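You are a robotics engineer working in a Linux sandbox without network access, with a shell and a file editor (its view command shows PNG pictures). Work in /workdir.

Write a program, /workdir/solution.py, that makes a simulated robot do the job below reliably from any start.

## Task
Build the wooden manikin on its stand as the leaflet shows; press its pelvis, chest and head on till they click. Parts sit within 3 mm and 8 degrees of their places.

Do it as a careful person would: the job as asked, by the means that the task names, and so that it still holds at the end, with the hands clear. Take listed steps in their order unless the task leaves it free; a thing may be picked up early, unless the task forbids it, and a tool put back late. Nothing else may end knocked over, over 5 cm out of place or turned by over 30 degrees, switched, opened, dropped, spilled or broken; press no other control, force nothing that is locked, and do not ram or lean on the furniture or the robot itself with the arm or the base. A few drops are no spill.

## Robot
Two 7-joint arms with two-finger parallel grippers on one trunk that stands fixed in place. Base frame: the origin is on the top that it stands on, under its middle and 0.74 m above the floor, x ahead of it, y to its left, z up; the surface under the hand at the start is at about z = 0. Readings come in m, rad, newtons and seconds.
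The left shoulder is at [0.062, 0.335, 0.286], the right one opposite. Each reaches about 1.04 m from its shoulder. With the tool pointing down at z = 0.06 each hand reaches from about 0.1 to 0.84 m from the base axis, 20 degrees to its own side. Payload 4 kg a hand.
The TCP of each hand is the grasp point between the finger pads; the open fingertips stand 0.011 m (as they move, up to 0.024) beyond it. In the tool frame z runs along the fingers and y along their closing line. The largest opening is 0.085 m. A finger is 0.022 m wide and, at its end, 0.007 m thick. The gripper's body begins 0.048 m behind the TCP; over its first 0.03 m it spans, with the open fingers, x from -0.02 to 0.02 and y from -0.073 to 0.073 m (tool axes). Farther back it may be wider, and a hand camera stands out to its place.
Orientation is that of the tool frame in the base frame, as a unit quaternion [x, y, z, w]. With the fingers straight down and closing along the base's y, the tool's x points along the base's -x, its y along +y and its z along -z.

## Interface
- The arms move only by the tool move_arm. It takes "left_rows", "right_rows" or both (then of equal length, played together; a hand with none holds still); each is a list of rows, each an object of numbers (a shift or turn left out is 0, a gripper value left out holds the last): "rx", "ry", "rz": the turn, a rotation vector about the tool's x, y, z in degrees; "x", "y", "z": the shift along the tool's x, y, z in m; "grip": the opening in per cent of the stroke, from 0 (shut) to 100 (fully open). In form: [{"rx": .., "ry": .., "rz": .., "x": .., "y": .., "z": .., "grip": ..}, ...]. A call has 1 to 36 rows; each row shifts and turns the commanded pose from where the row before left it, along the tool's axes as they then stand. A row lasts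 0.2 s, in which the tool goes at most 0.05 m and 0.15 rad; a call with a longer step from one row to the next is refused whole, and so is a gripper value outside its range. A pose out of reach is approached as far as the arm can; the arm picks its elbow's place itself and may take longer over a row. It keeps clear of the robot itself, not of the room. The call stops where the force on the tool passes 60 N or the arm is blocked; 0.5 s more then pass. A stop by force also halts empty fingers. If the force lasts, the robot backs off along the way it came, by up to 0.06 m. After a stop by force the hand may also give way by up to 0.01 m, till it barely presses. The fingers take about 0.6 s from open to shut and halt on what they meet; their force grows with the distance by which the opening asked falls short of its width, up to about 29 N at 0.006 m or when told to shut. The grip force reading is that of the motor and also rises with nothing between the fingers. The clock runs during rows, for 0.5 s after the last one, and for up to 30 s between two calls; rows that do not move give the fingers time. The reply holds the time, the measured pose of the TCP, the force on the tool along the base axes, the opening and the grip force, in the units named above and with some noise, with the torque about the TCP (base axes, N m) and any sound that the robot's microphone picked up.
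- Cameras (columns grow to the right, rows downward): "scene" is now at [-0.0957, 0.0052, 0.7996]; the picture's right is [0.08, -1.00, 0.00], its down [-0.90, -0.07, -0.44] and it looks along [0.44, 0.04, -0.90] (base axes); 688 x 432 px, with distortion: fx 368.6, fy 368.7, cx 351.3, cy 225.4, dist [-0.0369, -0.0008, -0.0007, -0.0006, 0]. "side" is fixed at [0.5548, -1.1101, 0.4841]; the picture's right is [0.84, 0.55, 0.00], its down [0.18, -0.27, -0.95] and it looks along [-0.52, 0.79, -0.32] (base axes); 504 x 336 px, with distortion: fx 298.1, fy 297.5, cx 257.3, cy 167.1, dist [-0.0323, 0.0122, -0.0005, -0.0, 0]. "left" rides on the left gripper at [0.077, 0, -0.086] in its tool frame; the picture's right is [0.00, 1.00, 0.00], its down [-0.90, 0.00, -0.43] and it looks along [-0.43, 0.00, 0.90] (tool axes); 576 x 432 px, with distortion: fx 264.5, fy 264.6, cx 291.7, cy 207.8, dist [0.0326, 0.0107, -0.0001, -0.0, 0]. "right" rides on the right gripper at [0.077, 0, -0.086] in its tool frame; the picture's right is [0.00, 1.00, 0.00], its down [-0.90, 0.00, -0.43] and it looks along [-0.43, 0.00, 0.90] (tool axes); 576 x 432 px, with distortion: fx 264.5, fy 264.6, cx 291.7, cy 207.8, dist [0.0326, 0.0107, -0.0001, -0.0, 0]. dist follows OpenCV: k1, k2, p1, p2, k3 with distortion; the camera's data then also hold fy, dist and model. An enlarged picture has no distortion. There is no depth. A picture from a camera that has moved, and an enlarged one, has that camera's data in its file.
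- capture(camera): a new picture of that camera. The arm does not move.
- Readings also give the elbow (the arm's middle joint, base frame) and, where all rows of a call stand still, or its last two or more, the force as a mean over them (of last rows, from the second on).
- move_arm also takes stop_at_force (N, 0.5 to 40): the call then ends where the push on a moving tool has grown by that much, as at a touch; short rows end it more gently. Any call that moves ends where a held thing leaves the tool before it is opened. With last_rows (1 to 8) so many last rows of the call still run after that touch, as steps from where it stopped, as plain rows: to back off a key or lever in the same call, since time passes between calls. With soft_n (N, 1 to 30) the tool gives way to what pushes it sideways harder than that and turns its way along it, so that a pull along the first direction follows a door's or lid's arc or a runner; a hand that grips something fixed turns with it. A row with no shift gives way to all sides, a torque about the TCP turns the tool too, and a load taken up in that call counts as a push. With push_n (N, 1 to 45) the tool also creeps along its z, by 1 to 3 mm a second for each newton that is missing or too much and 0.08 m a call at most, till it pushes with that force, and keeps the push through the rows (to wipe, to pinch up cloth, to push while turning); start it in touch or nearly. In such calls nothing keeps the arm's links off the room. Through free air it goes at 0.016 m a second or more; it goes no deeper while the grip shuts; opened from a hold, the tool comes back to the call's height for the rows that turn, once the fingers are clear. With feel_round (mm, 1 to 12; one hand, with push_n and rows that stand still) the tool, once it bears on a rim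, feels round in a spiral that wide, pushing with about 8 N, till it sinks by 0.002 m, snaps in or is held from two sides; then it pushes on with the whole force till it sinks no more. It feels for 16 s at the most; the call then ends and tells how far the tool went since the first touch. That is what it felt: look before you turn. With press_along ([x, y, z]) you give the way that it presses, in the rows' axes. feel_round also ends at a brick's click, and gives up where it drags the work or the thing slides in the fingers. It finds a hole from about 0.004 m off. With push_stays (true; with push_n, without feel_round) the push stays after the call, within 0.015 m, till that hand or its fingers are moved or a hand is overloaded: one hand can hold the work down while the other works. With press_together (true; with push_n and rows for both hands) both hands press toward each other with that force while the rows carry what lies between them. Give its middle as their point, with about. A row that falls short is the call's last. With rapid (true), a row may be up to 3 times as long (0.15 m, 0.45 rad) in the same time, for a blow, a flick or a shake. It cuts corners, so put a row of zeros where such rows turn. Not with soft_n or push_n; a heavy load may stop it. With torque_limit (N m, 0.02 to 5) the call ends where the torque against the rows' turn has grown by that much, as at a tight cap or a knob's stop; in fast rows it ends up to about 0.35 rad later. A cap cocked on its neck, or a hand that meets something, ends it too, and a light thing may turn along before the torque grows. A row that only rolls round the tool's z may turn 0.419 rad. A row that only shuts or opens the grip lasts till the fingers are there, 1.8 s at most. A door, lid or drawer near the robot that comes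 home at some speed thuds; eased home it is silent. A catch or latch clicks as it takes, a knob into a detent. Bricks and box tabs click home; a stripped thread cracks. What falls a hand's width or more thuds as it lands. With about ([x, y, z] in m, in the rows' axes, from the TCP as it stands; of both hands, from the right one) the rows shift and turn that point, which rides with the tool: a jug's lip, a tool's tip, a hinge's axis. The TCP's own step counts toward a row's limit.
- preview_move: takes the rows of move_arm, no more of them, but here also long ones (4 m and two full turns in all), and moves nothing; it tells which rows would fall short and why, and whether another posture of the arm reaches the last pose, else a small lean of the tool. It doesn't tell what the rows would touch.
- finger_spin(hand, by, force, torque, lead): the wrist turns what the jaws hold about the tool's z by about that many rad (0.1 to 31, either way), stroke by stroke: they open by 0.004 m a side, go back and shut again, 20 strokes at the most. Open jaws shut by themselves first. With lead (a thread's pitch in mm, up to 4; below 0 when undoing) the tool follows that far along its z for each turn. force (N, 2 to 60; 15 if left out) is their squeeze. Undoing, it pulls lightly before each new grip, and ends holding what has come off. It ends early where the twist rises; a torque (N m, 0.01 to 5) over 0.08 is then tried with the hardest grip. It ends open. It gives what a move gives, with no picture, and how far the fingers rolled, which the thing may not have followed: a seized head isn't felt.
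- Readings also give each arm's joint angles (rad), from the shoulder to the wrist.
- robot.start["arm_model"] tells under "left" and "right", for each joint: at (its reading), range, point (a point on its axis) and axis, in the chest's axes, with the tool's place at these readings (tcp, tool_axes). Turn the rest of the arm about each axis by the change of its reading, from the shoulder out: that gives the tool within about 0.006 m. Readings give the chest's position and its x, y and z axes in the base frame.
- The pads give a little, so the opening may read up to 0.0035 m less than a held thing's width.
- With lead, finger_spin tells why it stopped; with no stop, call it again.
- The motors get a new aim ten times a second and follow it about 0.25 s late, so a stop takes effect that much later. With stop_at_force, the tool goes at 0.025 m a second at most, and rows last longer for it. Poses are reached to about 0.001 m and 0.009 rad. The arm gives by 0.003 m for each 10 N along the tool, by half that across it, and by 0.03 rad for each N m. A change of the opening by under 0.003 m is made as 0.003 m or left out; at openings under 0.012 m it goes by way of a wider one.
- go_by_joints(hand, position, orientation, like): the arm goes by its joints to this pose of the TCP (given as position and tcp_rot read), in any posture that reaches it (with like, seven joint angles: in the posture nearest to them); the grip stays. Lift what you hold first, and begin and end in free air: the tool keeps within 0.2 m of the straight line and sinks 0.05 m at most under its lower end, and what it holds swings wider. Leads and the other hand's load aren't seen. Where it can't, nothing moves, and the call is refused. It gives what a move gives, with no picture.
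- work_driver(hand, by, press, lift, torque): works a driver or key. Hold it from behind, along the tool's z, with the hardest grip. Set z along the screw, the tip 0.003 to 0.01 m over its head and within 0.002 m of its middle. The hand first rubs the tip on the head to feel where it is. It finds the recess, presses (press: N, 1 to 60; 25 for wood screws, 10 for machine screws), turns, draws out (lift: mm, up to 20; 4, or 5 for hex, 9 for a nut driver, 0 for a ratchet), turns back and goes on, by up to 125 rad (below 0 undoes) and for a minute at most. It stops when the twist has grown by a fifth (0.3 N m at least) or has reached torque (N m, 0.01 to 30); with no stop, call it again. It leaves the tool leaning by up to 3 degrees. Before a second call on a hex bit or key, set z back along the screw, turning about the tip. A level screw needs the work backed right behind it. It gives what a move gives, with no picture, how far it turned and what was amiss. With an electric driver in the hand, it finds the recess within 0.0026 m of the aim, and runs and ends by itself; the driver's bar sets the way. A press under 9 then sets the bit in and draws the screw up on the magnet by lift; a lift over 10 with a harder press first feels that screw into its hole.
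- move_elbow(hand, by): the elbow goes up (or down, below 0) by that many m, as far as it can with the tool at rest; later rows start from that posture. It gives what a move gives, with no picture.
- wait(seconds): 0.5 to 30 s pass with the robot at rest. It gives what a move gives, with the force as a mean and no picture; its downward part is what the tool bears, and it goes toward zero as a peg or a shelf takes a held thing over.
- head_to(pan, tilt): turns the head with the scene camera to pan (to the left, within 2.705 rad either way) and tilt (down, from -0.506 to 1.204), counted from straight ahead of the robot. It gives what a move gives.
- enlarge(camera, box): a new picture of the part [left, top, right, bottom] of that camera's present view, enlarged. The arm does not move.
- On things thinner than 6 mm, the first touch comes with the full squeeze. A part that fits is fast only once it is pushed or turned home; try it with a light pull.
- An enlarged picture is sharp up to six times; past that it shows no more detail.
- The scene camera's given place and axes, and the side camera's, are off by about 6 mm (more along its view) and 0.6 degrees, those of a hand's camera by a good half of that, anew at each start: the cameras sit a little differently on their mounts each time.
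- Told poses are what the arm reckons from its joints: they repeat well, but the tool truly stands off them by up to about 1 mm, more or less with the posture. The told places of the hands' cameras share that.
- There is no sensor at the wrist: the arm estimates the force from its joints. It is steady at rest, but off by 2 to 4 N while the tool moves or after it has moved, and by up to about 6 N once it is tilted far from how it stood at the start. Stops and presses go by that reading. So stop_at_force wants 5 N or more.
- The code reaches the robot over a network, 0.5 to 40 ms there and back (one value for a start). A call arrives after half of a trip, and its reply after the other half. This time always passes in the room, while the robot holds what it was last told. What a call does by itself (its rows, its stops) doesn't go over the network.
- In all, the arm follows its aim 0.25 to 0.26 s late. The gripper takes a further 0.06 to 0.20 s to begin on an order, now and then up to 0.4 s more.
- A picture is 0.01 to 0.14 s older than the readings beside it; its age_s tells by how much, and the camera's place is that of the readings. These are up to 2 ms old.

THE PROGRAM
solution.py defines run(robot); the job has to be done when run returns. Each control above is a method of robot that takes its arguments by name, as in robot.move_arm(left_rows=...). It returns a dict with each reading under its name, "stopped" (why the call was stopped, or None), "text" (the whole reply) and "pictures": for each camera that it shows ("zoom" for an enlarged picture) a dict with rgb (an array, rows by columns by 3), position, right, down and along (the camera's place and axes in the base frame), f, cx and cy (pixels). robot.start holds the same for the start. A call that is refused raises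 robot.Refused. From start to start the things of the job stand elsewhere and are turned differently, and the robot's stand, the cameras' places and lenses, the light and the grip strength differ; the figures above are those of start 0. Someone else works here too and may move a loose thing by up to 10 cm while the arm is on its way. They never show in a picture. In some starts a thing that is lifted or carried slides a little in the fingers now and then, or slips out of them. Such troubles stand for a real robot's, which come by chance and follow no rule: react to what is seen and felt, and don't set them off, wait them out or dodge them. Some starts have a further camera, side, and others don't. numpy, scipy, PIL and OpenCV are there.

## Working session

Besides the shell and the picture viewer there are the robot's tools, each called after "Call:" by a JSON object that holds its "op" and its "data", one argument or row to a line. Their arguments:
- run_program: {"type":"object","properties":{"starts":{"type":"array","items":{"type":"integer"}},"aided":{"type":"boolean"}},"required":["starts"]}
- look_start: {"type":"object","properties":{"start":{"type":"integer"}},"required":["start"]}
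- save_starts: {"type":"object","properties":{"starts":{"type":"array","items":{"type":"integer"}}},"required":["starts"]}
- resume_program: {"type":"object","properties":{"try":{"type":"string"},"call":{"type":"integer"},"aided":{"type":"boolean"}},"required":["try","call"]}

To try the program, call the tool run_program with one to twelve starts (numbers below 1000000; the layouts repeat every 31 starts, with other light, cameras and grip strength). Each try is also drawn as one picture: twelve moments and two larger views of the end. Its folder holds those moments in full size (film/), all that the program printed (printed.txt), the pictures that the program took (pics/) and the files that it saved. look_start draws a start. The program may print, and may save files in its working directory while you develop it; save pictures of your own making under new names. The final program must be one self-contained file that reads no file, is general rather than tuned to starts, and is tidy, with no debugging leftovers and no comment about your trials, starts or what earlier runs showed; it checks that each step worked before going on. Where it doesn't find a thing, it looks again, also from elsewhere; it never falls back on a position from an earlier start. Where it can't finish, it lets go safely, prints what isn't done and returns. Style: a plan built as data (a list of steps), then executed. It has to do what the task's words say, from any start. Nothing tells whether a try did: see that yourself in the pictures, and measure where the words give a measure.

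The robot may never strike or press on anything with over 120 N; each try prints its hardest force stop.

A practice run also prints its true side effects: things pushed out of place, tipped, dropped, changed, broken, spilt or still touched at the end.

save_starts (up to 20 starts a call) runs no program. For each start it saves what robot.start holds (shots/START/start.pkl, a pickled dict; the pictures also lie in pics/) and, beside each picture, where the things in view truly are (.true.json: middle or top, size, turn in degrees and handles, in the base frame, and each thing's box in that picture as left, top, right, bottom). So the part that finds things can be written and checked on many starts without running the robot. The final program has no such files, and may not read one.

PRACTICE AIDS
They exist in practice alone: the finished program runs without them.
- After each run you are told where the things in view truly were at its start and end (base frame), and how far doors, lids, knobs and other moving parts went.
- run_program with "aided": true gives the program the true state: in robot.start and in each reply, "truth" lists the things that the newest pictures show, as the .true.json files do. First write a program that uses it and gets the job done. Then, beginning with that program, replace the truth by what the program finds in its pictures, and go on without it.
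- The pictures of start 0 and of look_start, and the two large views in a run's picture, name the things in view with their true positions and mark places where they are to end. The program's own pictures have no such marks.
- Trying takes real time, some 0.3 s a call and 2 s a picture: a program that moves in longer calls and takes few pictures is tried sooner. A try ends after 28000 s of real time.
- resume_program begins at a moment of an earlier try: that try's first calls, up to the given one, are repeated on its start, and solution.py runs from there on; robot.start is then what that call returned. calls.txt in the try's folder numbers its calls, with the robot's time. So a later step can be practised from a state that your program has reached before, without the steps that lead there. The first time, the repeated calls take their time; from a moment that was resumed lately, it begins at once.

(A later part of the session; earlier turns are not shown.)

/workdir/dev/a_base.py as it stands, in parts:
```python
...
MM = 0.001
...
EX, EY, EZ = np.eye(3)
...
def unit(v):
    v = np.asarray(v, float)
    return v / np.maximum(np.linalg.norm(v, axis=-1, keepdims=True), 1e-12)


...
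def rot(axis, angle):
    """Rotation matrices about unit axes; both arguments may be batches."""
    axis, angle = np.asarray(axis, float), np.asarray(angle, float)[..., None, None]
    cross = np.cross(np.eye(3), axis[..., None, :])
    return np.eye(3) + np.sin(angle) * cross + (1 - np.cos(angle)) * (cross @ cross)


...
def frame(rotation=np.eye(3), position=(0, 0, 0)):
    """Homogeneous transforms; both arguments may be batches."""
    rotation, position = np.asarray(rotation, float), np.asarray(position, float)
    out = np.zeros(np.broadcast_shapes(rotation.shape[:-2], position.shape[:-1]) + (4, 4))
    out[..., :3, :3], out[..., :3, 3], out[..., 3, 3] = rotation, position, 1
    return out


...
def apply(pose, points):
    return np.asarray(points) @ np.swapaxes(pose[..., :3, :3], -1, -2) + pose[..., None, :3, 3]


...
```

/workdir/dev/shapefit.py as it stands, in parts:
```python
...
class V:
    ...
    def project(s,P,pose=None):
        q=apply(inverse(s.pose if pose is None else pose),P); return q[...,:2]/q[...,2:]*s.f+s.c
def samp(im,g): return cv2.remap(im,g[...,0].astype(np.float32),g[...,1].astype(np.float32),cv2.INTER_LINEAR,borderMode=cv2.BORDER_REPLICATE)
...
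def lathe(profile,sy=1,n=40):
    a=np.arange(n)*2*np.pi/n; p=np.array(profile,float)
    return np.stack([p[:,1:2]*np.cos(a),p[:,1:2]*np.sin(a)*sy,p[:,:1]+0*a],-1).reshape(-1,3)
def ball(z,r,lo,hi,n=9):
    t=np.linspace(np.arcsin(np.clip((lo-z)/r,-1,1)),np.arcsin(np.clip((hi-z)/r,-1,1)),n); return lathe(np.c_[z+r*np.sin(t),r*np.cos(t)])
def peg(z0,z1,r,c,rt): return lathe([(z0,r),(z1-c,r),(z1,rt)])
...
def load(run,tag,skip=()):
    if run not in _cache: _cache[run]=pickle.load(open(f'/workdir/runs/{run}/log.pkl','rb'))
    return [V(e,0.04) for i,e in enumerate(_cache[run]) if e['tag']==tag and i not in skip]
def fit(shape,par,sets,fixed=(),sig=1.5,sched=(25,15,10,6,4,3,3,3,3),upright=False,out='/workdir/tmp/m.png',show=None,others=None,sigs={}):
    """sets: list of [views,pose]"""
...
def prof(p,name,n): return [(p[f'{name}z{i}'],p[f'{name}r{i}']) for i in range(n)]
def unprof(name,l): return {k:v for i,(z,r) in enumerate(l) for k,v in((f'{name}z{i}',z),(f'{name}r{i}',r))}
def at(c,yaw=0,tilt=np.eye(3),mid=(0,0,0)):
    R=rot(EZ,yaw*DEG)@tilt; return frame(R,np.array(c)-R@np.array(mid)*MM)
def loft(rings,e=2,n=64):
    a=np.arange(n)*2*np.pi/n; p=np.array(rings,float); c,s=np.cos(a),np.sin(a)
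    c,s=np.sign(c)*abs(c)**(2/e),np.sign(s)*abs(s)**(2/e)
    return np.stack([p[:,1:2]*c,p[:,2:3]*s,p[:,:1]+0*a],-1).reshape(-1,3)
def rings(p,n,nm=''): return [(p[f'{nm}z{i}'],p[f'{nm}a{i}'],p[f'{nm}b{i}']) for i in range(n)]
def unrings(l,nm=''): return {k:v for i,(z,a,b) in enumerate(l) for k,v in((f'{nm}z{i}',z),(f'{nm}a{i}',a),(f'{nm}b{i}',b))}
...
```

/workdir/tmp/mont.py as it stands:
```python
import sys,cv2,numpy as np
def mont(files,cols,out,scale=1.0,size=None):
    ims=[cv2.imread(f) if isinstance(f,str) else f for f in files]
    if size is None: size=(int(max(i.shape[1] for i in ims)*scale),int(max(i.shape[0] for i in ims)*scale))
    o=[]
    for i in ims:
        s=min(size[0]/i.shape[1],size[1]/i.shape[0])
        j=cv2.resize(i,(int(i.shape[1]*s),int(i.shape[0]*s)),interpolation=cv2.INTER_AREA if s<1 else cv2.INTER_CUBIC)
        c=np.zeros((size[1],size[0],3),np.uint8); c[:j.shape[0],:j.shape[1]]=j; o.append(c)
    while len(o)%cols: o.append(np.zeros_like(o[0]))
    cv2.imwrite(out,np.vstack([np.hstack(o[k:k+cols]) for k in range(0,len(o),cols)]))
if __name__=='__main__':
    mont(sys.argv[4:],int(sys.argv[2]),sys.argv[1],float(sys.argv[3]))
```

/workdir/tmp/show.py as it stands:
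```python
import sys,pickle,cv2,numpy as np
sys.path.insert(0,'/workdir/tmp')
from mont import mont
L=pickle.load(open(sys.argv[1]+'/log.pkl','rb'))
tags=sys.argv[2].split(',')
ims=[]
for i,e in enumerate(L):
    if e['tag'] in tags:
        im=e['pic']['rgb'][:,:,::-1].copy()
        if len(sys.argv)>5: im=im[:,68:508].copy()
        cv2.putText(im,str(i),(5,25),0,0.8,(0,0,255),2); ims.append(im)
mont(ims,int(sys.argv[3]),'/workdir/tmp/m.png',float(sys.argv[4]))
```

View /workdir/tmp/m.png

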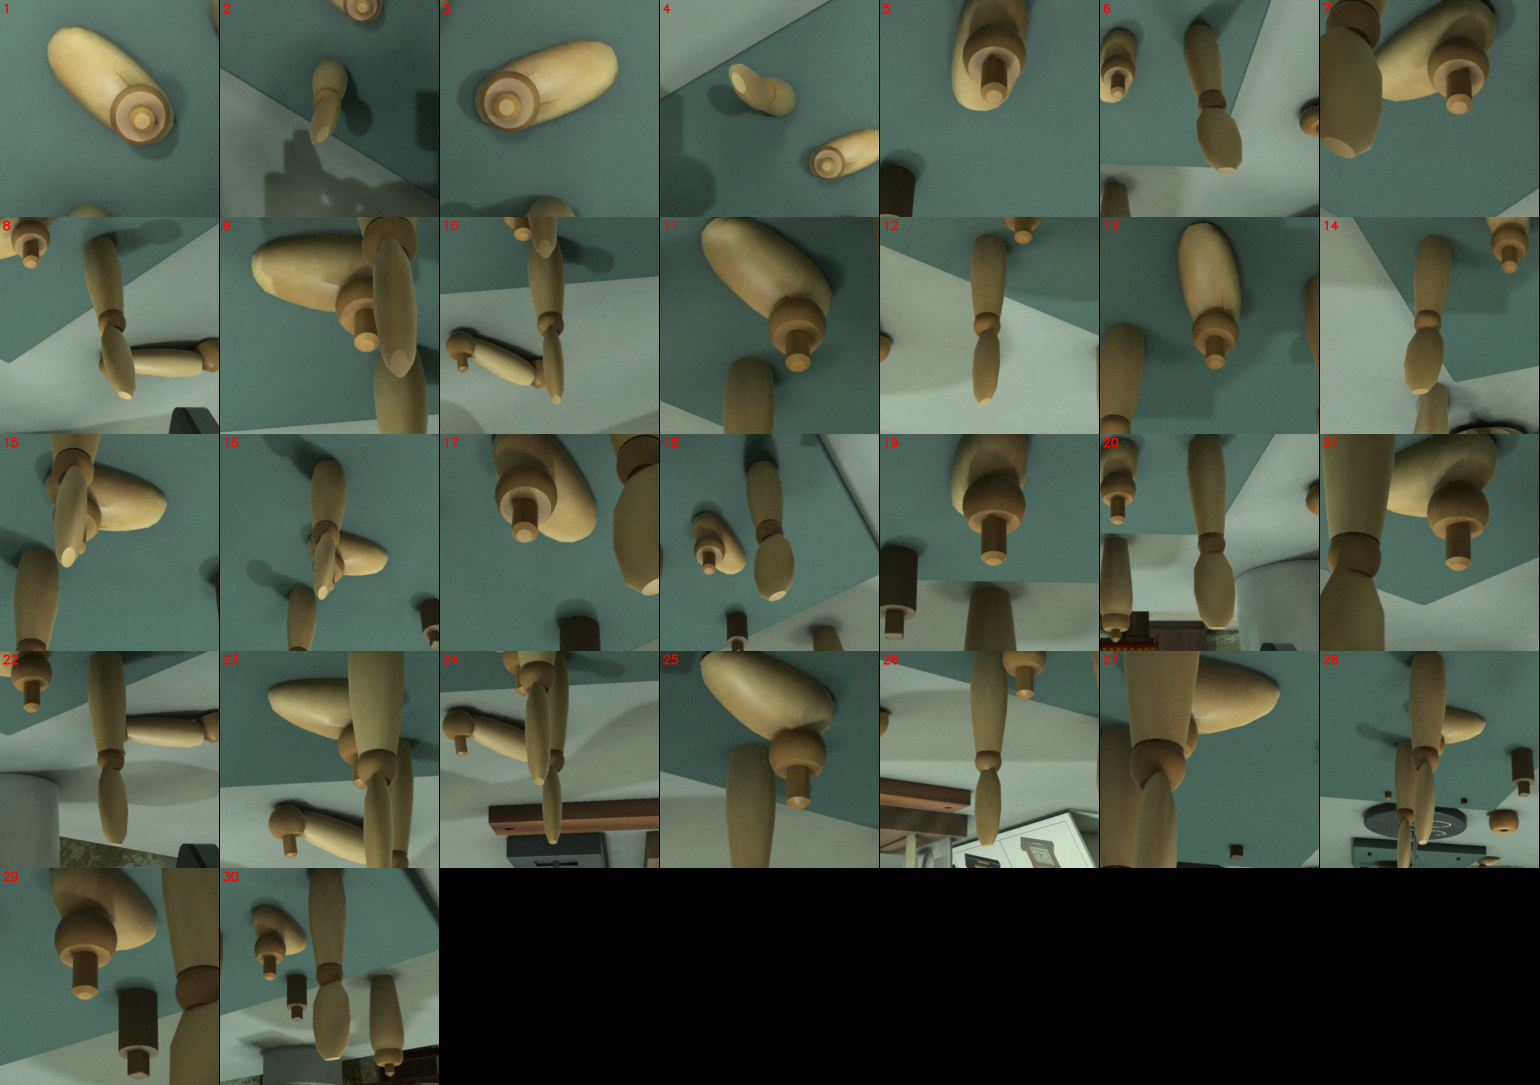

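```bash
cd /workdir; cat tmp/show2.py; python - <<'E'
import pickle,cv2,sys,numpy as np
sys.path.insert(0,'tmp')
from mont import mont
L=pickle.load(open('runs/005_start0/log.pkl','rb'))
ims=[np.clip(L[i]['pic']['rgb'][::-1,::-1,::-1]*1.6,0,255).astype(np.uint8)[:,68:508] for i in (1,9,11,13,19,25,21,29,20,22,26,30)]
mont(ims,4,'tmp/m.png',1.0)
print([(i,e['tag']) for i,e in enumerate(L)])
E
```

```text
import sys,pickle,cv2,numpy as np
sys.path.insert(0,'/workdir/tmp')
from mont import mont
ims=[]
for spec in sys.argv[3:]:
    run,idx=spec.split(':')
    L=pickle.load(open(f'/workdir/runs/{run}_start0/log.pkl','rb'))
    for i in idx.split(','):
        im=L[int(i)]['pic']['rgb'][:,:,::-1].copy()[:,68:508].copy()
        im=np.clip(im*1.3,0,255).astype(np.uint8)
        cv2.putText(im,i,(5,25),0,0.8,(0,0,255),2); ims.append(im)
mont(ims,int(sys.argv[1]),'/workdir/tmp/m.png',float(sys.argv[2]))
[(0, 'cal'), (1, 'foot'), (2, 'forearm'), (3, 'foot'), (4, 'forearm'), (5, 'foot'), (6, 'forearm'), (7, 'foot'), (8, 'forearm'), (9, 'foot'), (10, 'forearm'), (11, 'foot'), (12, 'forearm'), (13, 'foot'), (14, 'forearm'), (15, 'foot'), (16, 'forearm'), (17, 'foot'), (18, 'forearm'), (19, 'foot'), (20, 'forearm'), (21, 'foot'), (22, 'forearm'), (23, 'foot'), (24, 'forearm'), (25, 'foot'), (26, 'forearm'), (27, 'foot'), (28, 'forearm'), (29, 'foot'), (30, 'forearm'), (31, 'chest'), (32, 'shin'), (33, 'chest'), (34, 'shin'), (35, 'chest'), (36, 'shin'), (37, 'chest'), (38, 'shin'), (39, 'chest'), (40, 'shin'), (41, 'chest'), (42, 'shin'), (43, 'chest'), (44, 'shin'), (45, 'chest'), (46, 'shin'), (47, 'chest'), (48, 'shin'), (49, 'chest'), (50, 'shin'), (51, 'chest'), (52, 'shin'), (53, 'upper'), (54, 'upper'), (55, 'upper'), (56, 'upper'), (57, 'upper'), (58, 'upper'), (59, 'upper'),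 (60, 'upper'), (61, 'upper'), (62, 'upper'), (63, 'hand'), (64, 'hand'), (65, 'hand'), (66, 'hand'), (67, 'hand'), (68, 'mast'), (69, 'mast')]
```

View /workdir/tmp/m.png

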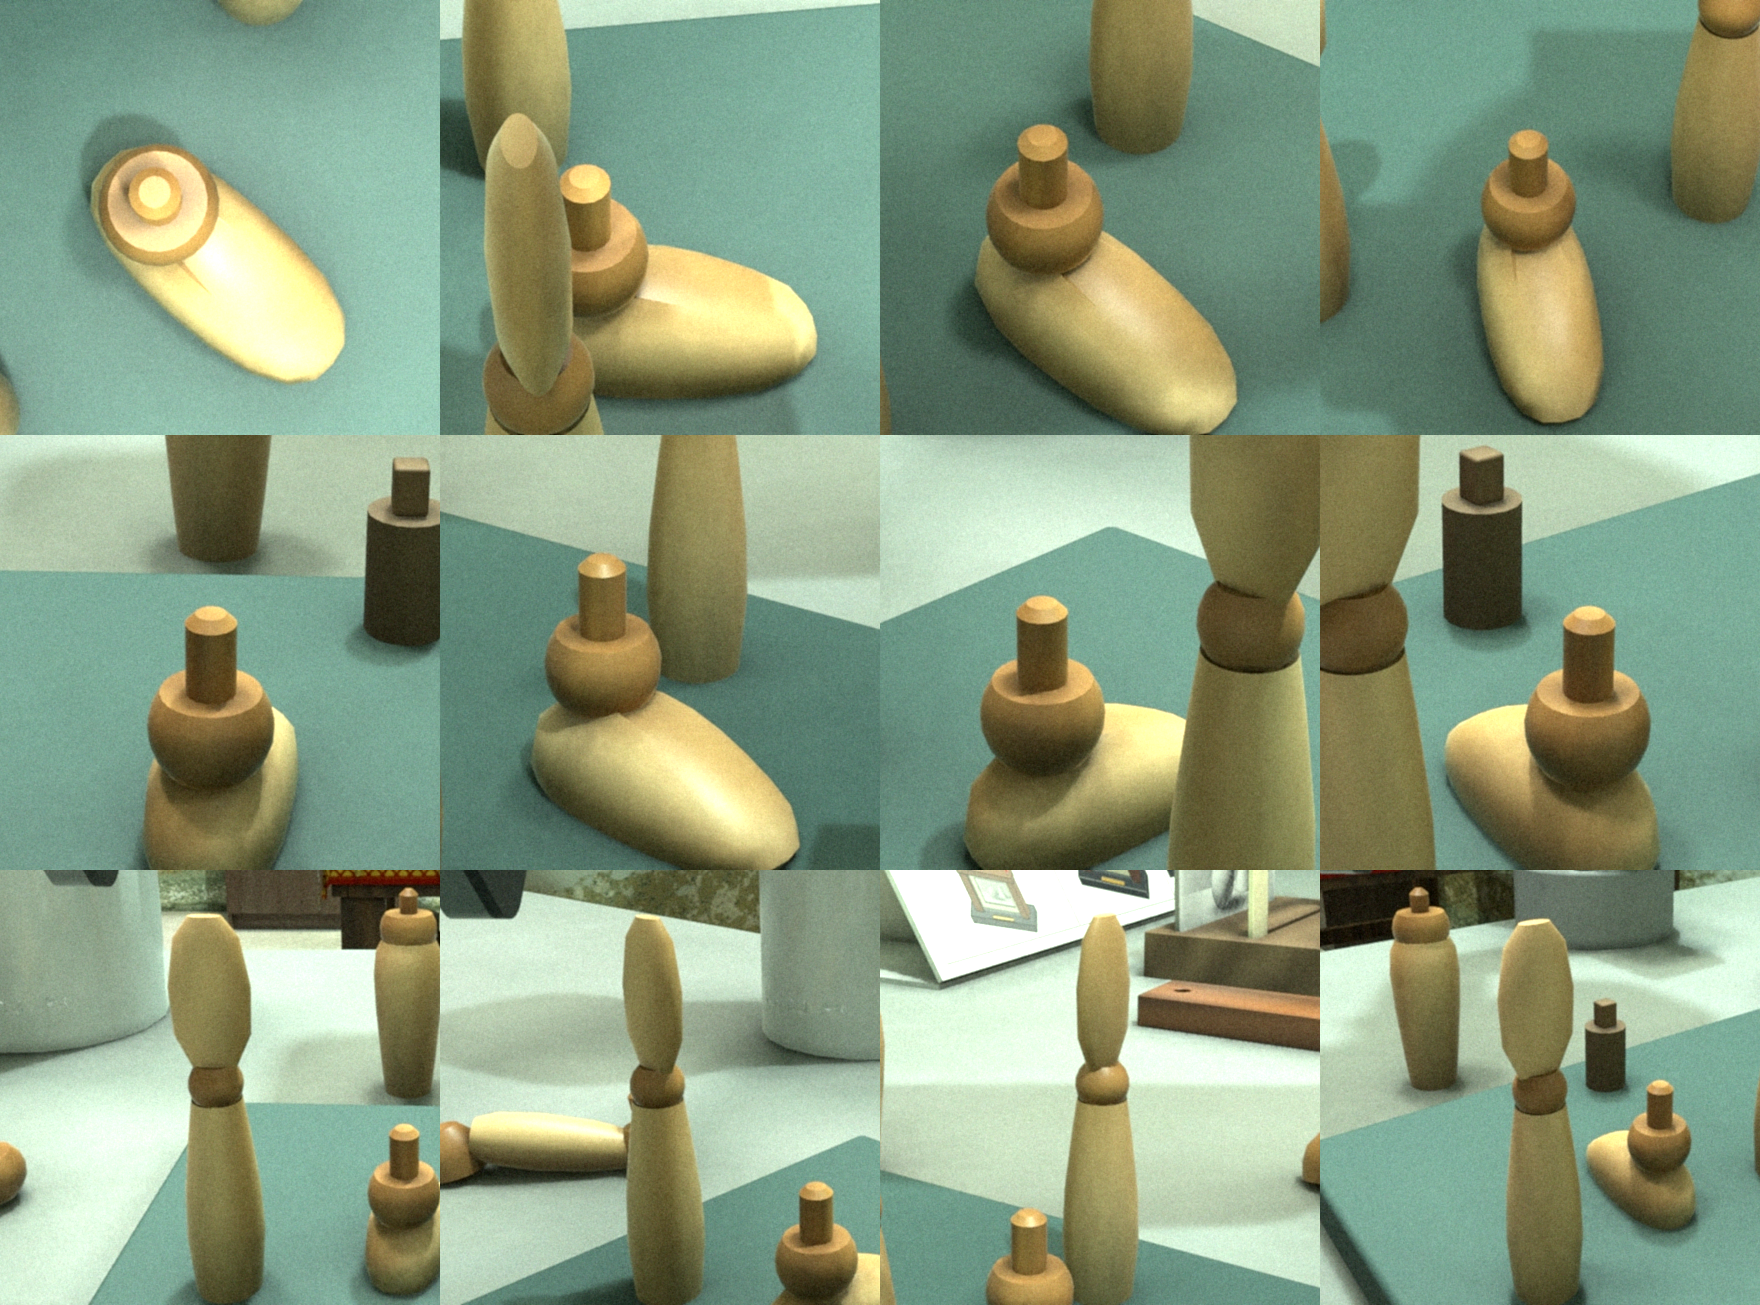

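```bash
cd /workdir; python - <<'E'
import json
for t in json.load(open('shots/0/pics/000_scene.true.json'))['things']: print({k:v for k,v in t.items() if k not in('box',)})
E
cat > tmp/f3.py <<'E'
import sys; sys.path.insert(0,'/workdir/dev')
from shapefit import *
Z=lambda n,nm='':{f'{nm}z{i}':2 for i in range(n)}
sch=(40,30,20,12,8,6,4,3,3,3,3,3,3,3)
print('forearm')
def fore(**p):
    return [lathe(prof(p,'',4)),ball(p['wz'],p['wr'],p['z3'],p['wz']+p['wr']*0.8),loft(rings(p,5,'h'),p['e'])]
par=dict(**unprof('',[(0,6.4),(10,7.5),(22,6.8),(40,4.8)]),wz=43,wr=5,**unrings([(47,4,2.5),(54,6.8,3.3),(65,7.3,3.3),(73,5.5,2.5),(76,3,1.5)],'h'),e=2)
T=at([0.267,-0.215,0.052],-90,mid=(0,0,38))
fit(fore,par,[[load('005_start0','forearm'),T]],fixed=('z0',),show=(0,9,10,14),out='tmp/a.png',sigs={**Z(4),**Z(5,'h'),'e':0.3},sched=sch)
print('foot')
def foot(**p):
    n=32; a=np.arange(n)*2*np.pi/n; c,s=np.cos(a),np.sin(a); e=p['e']
    c,s=np.sign(c)*abs(c)**(2/e),np.sign(s)*abs(s)**(2/e)
    P=np.concatenate([np.c_[p[f'a{i}']*c,np.full(n,p[f'y{i}']),np.maximum(0,p[f'm{i}']+p[f'b{i}']*s)] for i in range(6)])
    return [P,ball(p['bz'],p['br'],p['bz']-p['br']*0.8,p['bt']),peg(p['bt'],p['top'],p['pr'],p['pc'],p['pt'])]
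par=dict(e=2.2,bz=19,br=7,bt=23,top=32,pr=2.9,pc=1.2,pt=1.7)
for i,r in enumerate([(9,3,5,4),(5,6.5,7,7),(-4,8,7.5,7.5),(-16,9,6,6),(-27,7,4.5,4.5),(-31,3,3.5,2)]):
    par.update({f'y{i}':r[0],f'a{i}':r[1],f'm{i}':r[2],f'b{i}':r[3]})
import json
t=[t for t in json.load(open('/workdir/shots/0/pics/000_scene.true.json'))['things'] if 'foot' in t['name'] and t['centre'][1]<0][0]
for yaw in (t['turn'] if 'turn' in t else t['yaw'],):
    T=at(t['centre'],yaw,mid=(0,-11,16))
    fit(foot,par,[[load('005_start0','foot',skip=(7,9,15,23,27)),T]],show=(0,3,4,8),out='tmp/b.png',sigs={'e':0.3},sched=sch,upright=True)
cv2.imwrite('tmp/m.png',np.vstack([cv2.imread(f'tmp/{a}.png') for a in 'ab']))
E
python tmp/f3.py
```

```text
{'name': 'manikin foot', 'centre': [0.119, 0.218, 0.016], 'size': [0.018, 0.04, 0.032], 'yaw': -93.0, 'tilt': 0, 'foot_top_z': [0.0, 0.032]}
{'name': 'manikin shin', 'centre': [0.16, 0.354, 0.036], 'size': [0.02, 0.02, 0.071], 'yaw': 27.0, 'tilt': 0, 'foot_top_z': [0.0, 0.071]}
{'name': 'manikin thigh', 'centre': [0.436, 0.01, 0.036], 'size': [0.024, 0.024, 0.071], 'yaw': 178.0, 'tilt': 0, 'foot_top_z': [0.0, 0.071]}
{'name': 'manikin foot', 'centre': [0.252, -0.178, 0.03], 'size': [0.018, 0.04, 0.032], 'yaw': -100.0, 'tilt': 0, 'foot_top_z': [0.014, 0.046]}
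{'name': 'manikin shin', 'centre': [0.375, -0.266, 0.036], 'size': [0.02, 0.02, 0.071], 'yaw': -169.0, 'tilt': 0, 'foot_top_z': [0.0, 0.071]}
{'name': 'manikin thigh', 'centre': [0.138, -0.178, 0.036], 'size': [0.024, 0.024, 0.071], 'yaw': -170.0, 'tilt': 0, 'foot_top_z': [0.0, 0.071]}
{'name': 'manikin waist', 'centre': [0.163, 0.005, 0.009], 'size': [0.029, 0.029, 0.018], 'yaw': -112.0, 'tilt': 0, 'foot_top_z': [0.0, 0.018]}
{'name': 'manikin upper arm', 'centre': [0.43, 0.202, 0.008], 'size': [0.072, 0.018, 0.027], 'yaw': -179.0, 'tilt': 12, 'foot_top_z': [-0.013, 0.028]}
{'name': 'manikin forearm', 'centre': [0.27, -0.145, 0.052], 'size': [0.015, 0.015, 0.076], 'yaw': -93.0, 'tilt': 0, 'foot_top_z': [0.014, 0.09]}
{'name': 'manikin upper arm', 'centre': [0.233, -0.308, 0.008], 'size': [0.072, 0.018, 0.027], 'yaw': 137.0, 'tilt': 12, 'foot_top_z': [-0.013, 0.028]}
{'name': 'manikin forearm', 'centre': [0.267, -0.215, 0.052], 'size': [0.015, 0.015, 0.076], 'yaw': -93.0, 'tilt': 0, 'foot_top_z': [0.014, 0.09]}
{'name': 'manikin pelvis', 'centre': [0.287, 0.236, 0.027], 'size': [0.058, 0.032, 0.063], 'yaw': 97.0, 'tilt': 99, 'foot_top_z': [0.005, 0.049]}
{'name': 'manikin chest', 'centre': [0.431, -0.255, 0.017], 'size': [0.094, 0.034, 0.071], 'yaw': -97.0, 'tilt': 84, 'foot_top_z': [-0.007, 0.04]}
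{'name': 'manikin head', 'centre': [0.343, 0.394, 0.014], 'size': [0.03, 0.03, 0.044], 'yaw': 33.0, 'tilt': 80, 'foot_top_z': [-0.009, 0.038]}
{'name': 'manikin leaflet', 'centre': [0.597, 0.043, 0.133], 'size': [0.42, 0.193, 0.265], 'yaw': -90.0, 'tilt': 0, 'foot_top_z': [0.0, 0.265]}
{'name': 'ball and cone sketch', 'centre': [0.41, -0.63, 0.053], 'size': [0.14, 0.003, 0.096], 'yaw': -90.0, 'tilt': 3, 'foot_top_z': [0.005, 0.101]}
forearm
n 2400 mad 0.179 out 0.017 dv [0.15 0.09 0.12 0.05 0.08 0.04]
r0=6.55, z1=11.81(0.3), r1=7.55, z2=22.37(0.4), r2=7.14, z3=40.32(0.2), r3=4.92, wz=43.96, wr=5.08, hz0=47.14(1.7), ha0=4.09(0.7), hb0=1.95(0.4), hz1=53.92(0.2), ha1=7.12, hb1=3.39, hz2=62.83(0.2), ha2=7.54, hb2=3.62, hz3=71.78, ha3=5.98, hb3=2.85, hz4=75.88, ha4=3.00, hb4=1.41, e=1.99
pose [ 266.17 -214.48   13.57] [-92.7   -0.01   0.01] low 13.57
foot
n 1690 mad 0.437 out 0.164 dv [0.12 0.14 0.1  0.06 0.06 0.03]
e=2.39, bz=19.39(0.5), br=7.42, bt=23.81(0.5), top=33.74(0.5), pr=2.95, pc=1.12, pt=1.80(0.2), y0=9.34, a0=3.55, m0=5.03(0.6), b0=4.68(0.4), y1=4.51, a1=7.44, m1=5.67(0.5), b1=7.36(0.2), y2=-4.84(0.2), a2=8.86, m2=6.60(0.5), b2=9.56(0.2), y3=-16.75(0.2), a3=8.64, m3=5.32(0.5), b3=7.98, y4=-25.20, a4=6.61, m4=3.93(0.5), b4=4.76, y5=-28.89, a5=2.99, m5=4.01(0.5), b5=1.24
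pose [ 260.87 -179.29   11.89] [-100.1    0.     0. ] low 11.889999999999999
```

View /workdir/tmp/m.png

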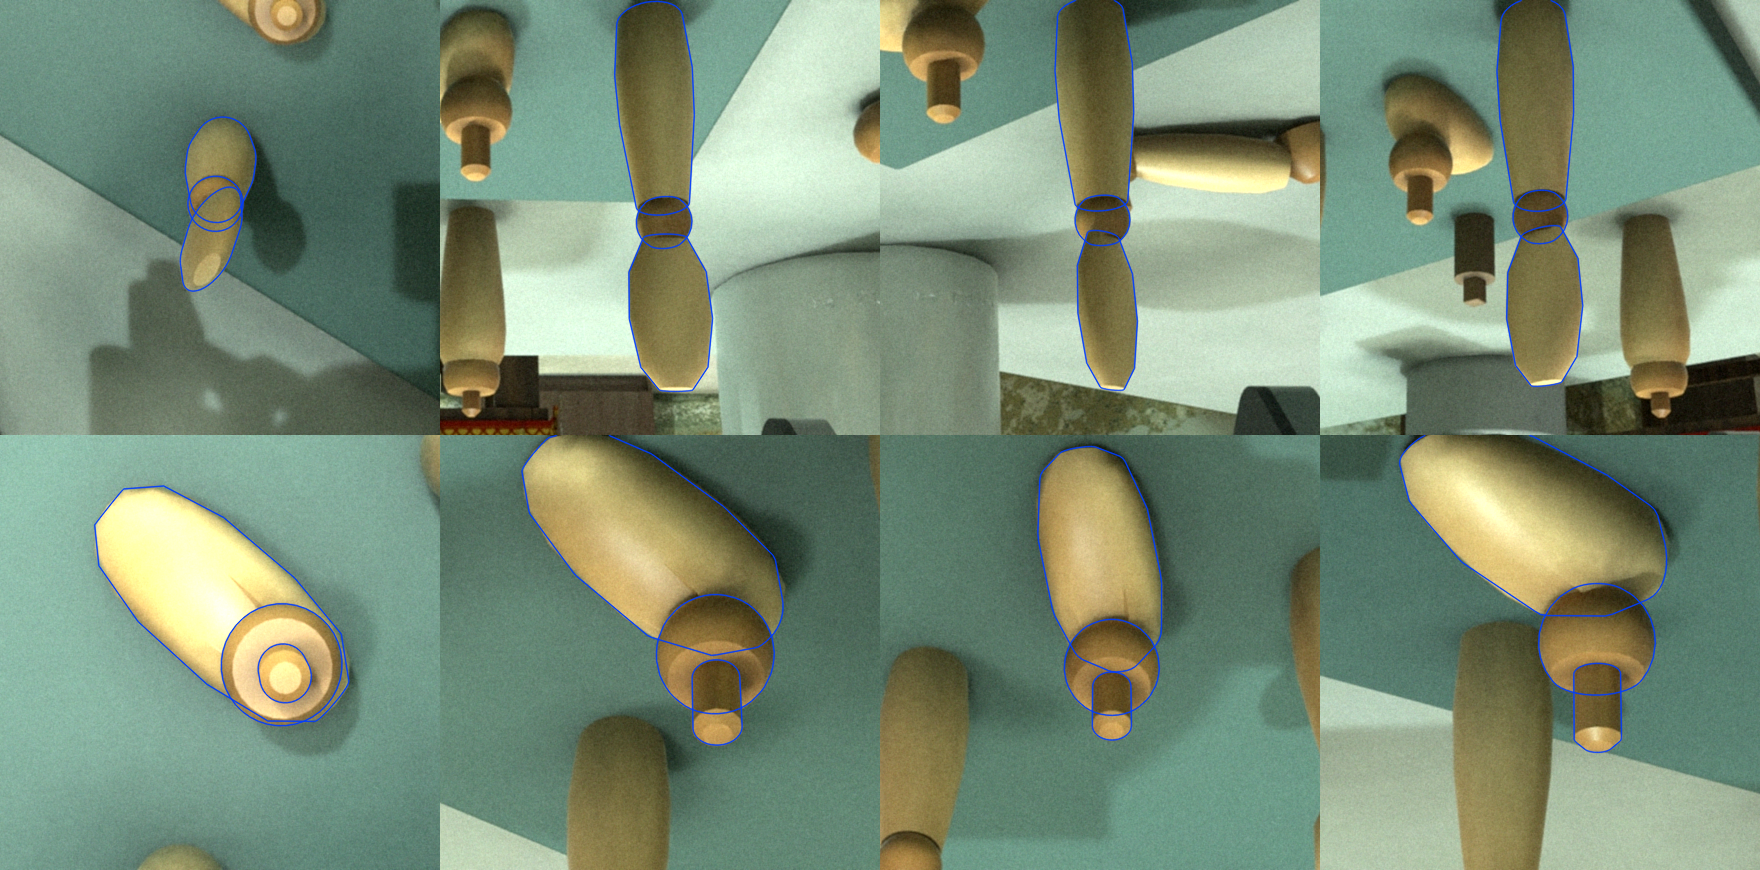

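```bash
cd /workdir; cat > tmp/f3.py <<'E'
import sys; sys.path.insert(0,'/workdir/dev')
from shapefit import *
sch=(40,30,20,12,8,6,4,3,3,3,3,3,3,3,3,3)
def foot(**p):
    P=np.concatenate([loft([(p[f'z{i}'],p[f'a{i}'],p[f'b{i}'])],p['e'])+[0,p[f'y{i}'],0] for i in range(5)])
    return [P,ball(p['bz'],p['br'],p['bz']-p['br']*0.8,p['bt']),peg(p['bt'],p['top'],p['pr'],p['pc'],p['pt'])]
par=dict(e=2.2,bz=17.7,br=7.4,bt=22.1,top=32,pr=2.9,pc=1.2,pt=1.7)
for i,r in enumerate([(0,8,19,-10),(3,9,20,-10),(7,8.5,17.5,-8.5),(11,7,13,-5),(14,5,7,-1)]):
    par.update({f'z{i}':r[0],f'a{i}':r[1],f'b{i}':r[2],f'y{i}':r[3]})
T=at([0.2609,-0.1793,0.0136],-100)
fit(foot,par,[[load('005_start0','foot',skip=(7,9,15,23,27)),T]],fixed=('z0','top'),show=(0,3,4,8,1,6,7,9),out='tmp/m.png',sigs={'e':0.3},sched=sch,upright=True)
E
python tmp/f3.py; cp tmp/m.png tmp/a.png; python tmp/show.py runs/004_start0 stand 4 1.0 c
```

```text
n 1674 mad 0.311 out 0.06 dv [0.14 0.12 0.15 0.05 0.07 0.03]
e=2.50, bz=17.53, br=7.41, bt=21.98, pr=2.95, pc=1.28, pt=1.64, a0=8.50, b0=18.90, y0=-9.58, z1=2.95, a1=8.85, b1=19.63, y1=-9.45, z2=6.46, a2=8.62, b2=17.72, y2=-8.26, z3=10.98(0.2), a3=7.02, b3=12.42(0.3), y3=-5.40(0.3), z4=14.13(0.9), a4=4.59(1.0), b4=7.19(1.2), y4=-1.01(0.9)
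pose [ 260.85 -179.26   13.73] [-99.89   0.    -0.  ] low 13.729999999999999
```

View /workdir/tmp/a.png

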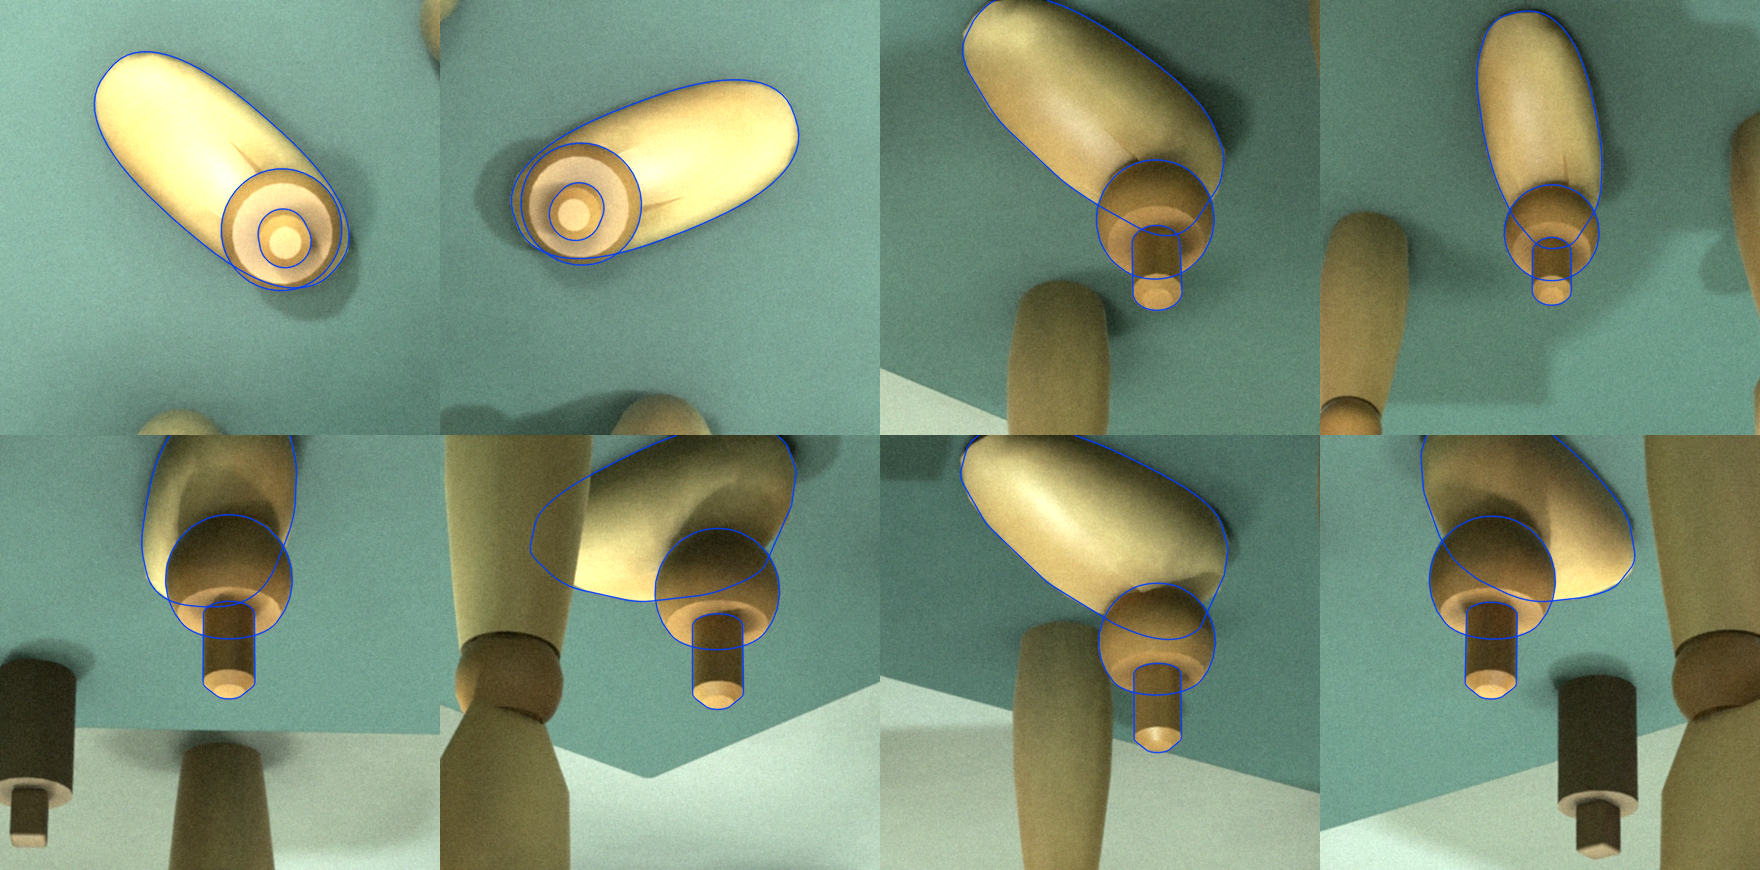

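View /workdir/tmp/m.png

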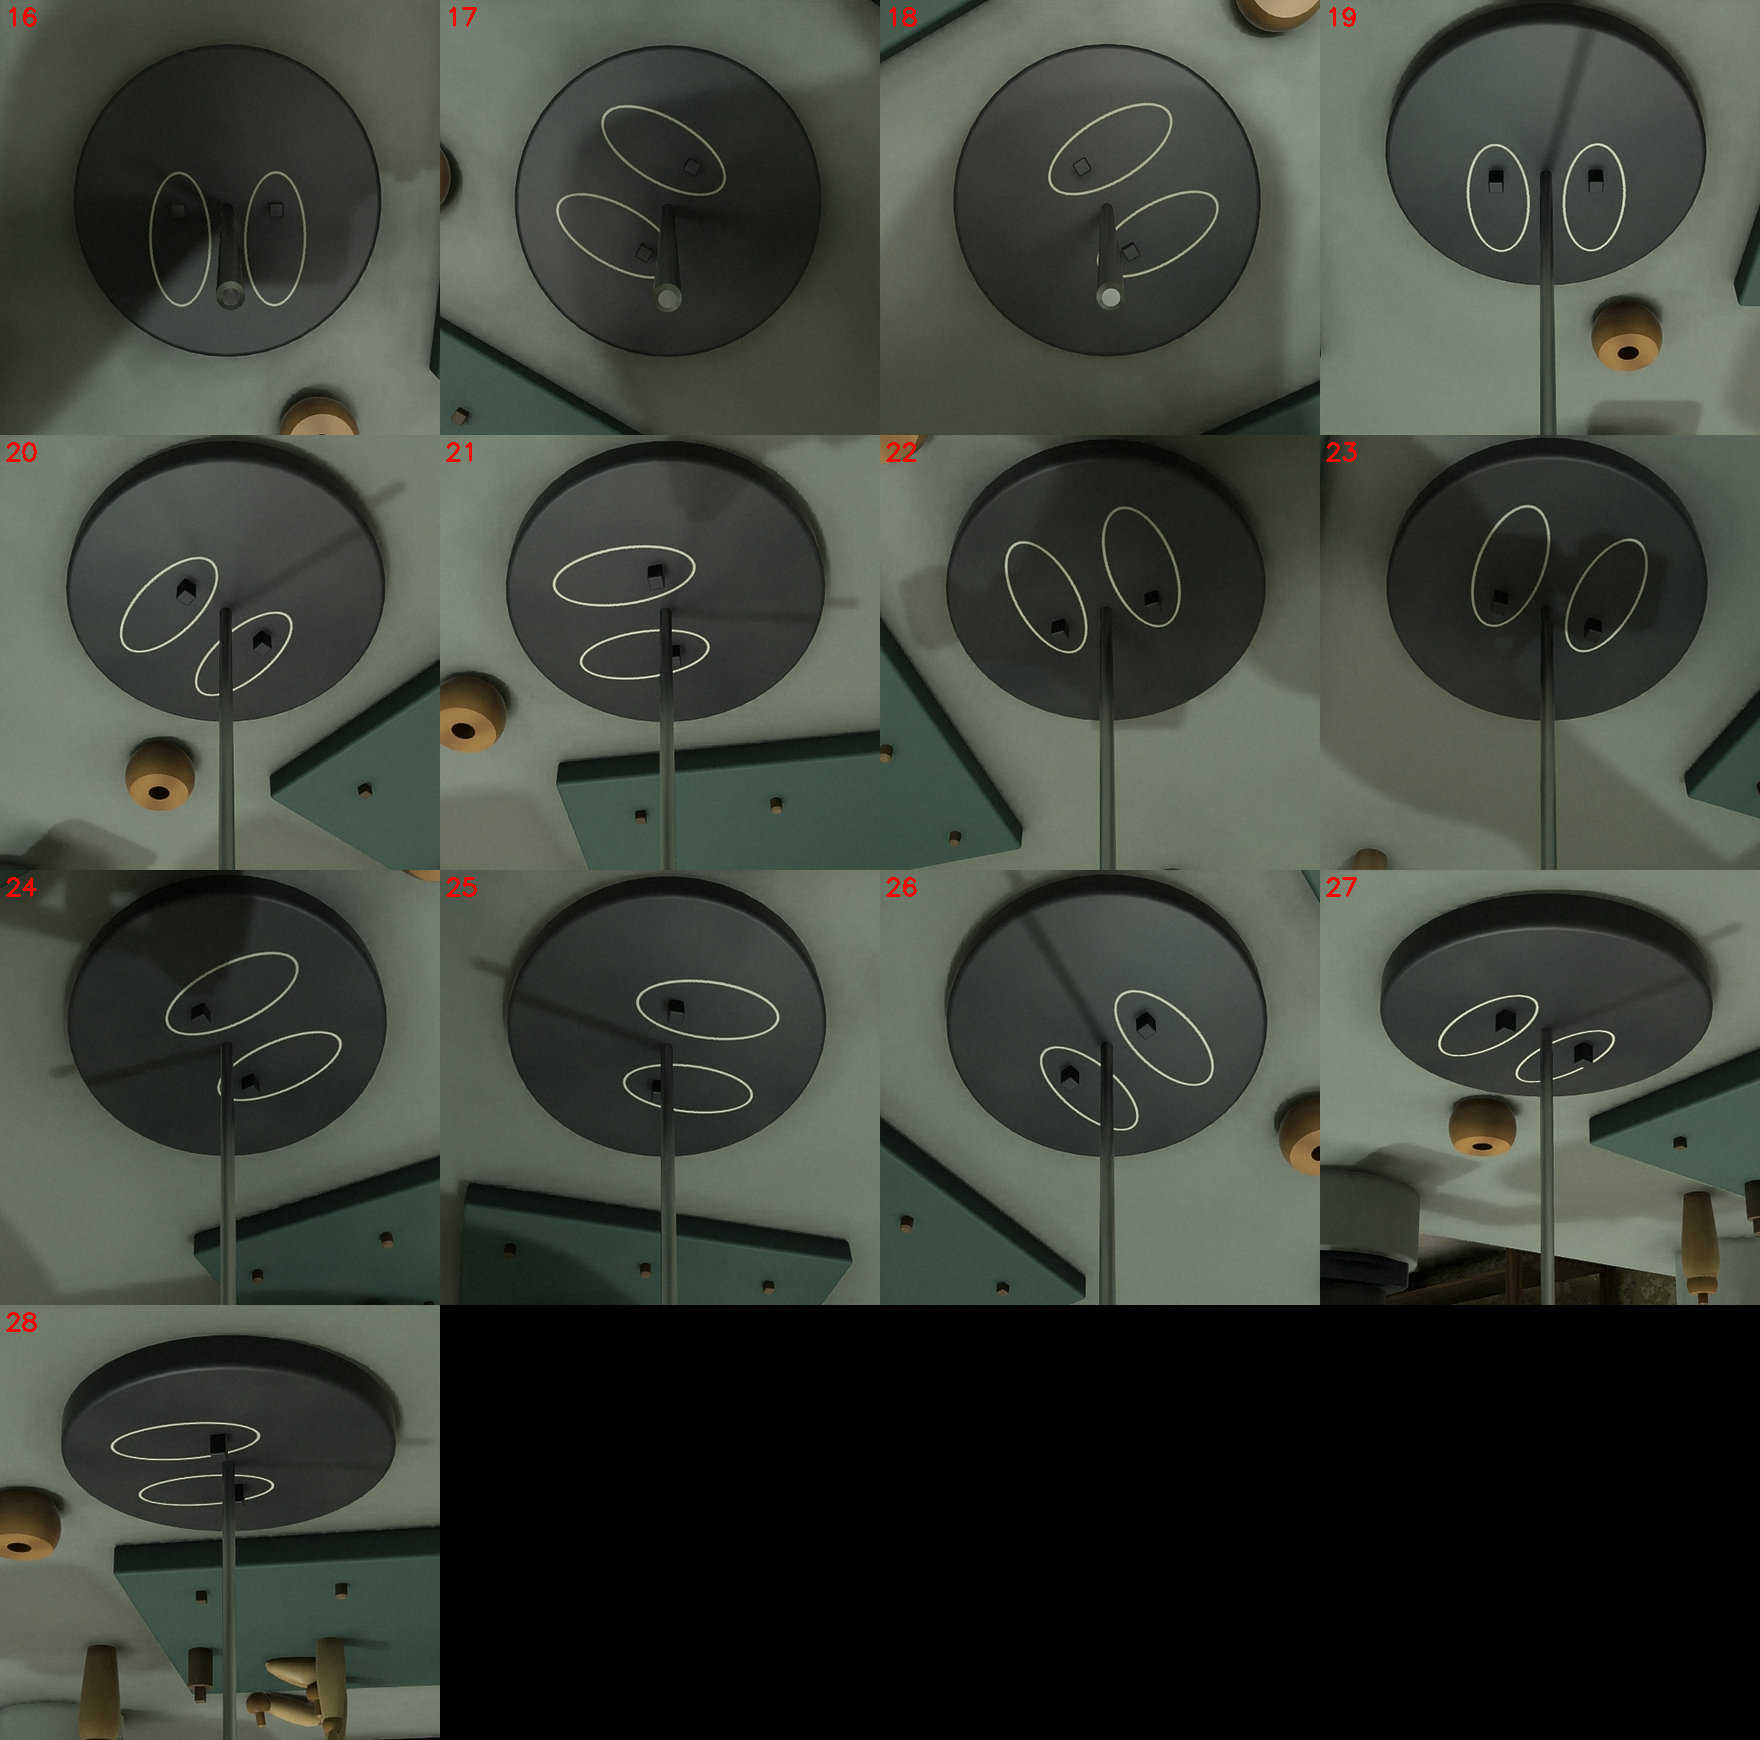

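```bash
cd /workdir; cat > tmp/f4.py <<'E'
import sys; sys.path.insert(0,'/workdir/dev')
from shapefit import *
Vs=load('004_start0','stand')
G=[cv2.GaussianBlur(v.rgb.astype(np.float32).mean(2),(0,0),0.8) for v in Vs]
a=np.linspace(0,2*np.pi,90,endpoint=False)
def ell(x):
    T=frame(rot(EZ,x[3]),x[:3]*MM)
    return np.concatenate([apply(T,np.c_[s*x[4]+x[6]*np.cos(a),x[5]+x[7]*np.sin(a),0*a]*MM) for s in (1,-1)]).reshape(2,-1,3),T
x=np.array([250,40,12,-np.pi/2,17,-11,11,24.])
for reach in (12,8,4,3,3):
    obs=[]
    for v,g in zip(Vs,G):
        U=v.project(ell(x)[0]); t=unit(np.roll(U,-1,1)-np.roll(U,1,1)); N=np.stack([t[...,1],-t[...,0]],-1).reshape(-1,2); U=U.reshape(-1,2)
        st=np.arange(-reach-3,reach+3.1,0.5); p=samp(g,U[:,None]+st[:,None]*N[:,None])
        r=np.minimum(p[:,6:-6]-p[:,:-12],p[:,6:-6]-p[:,12:]); k=r.argmax(1)+6; n=np.arange(len(U)); ok=r.max(1)>15
        w=np.maximum(0,p[n[:,None],k[:,None]+np.arange(-4,5)]-(p[n,k]-r.max(1)*0.7)[:,None]); d=st[k]+(w@np.arange(-4,5)*0.5)/(w.sum(1)+1e-9)
        obs.append((U+d[:,None]*N,N,ok))
    f=lambda x:np.concatenate([np.sum((v.project(ell(x)[0]).reshape(-1,2)-U)*N,1)[ok] for v,(U,N,ok) in zip(Vs,obs)])
    s=least_squares(f,x,loss='cauchy',f_scale=0.5); x=s.x; print(x,np.degrees(x[3]),np.median(abs(s.fun)),len(s.fun))
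T=ell(x)[1]
# rectified mean pictures at several heights
ims=[]
for z in (0,4,5,6,7,8):
    gx,gy=np.meshgrid(np.arange(-25,25,0.05),np.arange(-6,6,0.05))
    P=apply(T,np.stack([gx,gy,0*gx+z],-1).reshape(-1,3)*MM)
    S=np.array([samp(g,v.project(P).reshape(*gx.shape,2)) for v,g in zip(Vs,G)])
    S/=np.median(S,axis=(1,2),keepdims=True)
    im=cv2.cvtColor(np.clip(np.median(S,0)*120,0,255).astype(np.uint8),cv2.COLOR_GRAY2BGR)
    for xx in (-19.5,-14.5,14.5,19.5): cv2.line(im,(int((xx+25)*20),0),(int((xx+25)*20),30),(0,0,255))
    for yy in (-2.5,2.5): cv2.line(im,(0,int((yy+6)*20)),(60,int((yy+6)*20)),(0,0,255))
    ims.append(im)
cv2.imwrite('tmp/m.png',np.vstack(ims))
pickle.dump(T,open('tmp/stand0.pkl','wb'))
E
python tmp/f4.py
```

```text
[238.65  40.65  10.5   -1.57  16.91   1.45  10.58  23.45] -89.84734491652414 0.4201549547379626 2238
[277.41  40.69  10.49  -1.57  16.91 -37.33  10.61  23.54] -89.94750383321984 0.40677483895002464 2242
[206.14  40.63  10.49  -1.57  16.91  33.94  10.61  23.54] -89.948020136175 0.40745863993190845 2242
[101.47  40.53  10.49  -1.57  16.91 138.61  10.61  23.54] -89.9478639512544 0.4074496458744299 2242
[125.26  40.55  10.49  -1.57  16.91 114.82  10.61  23.54] -89.94808389285484 0.4074721808879733 2242
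```

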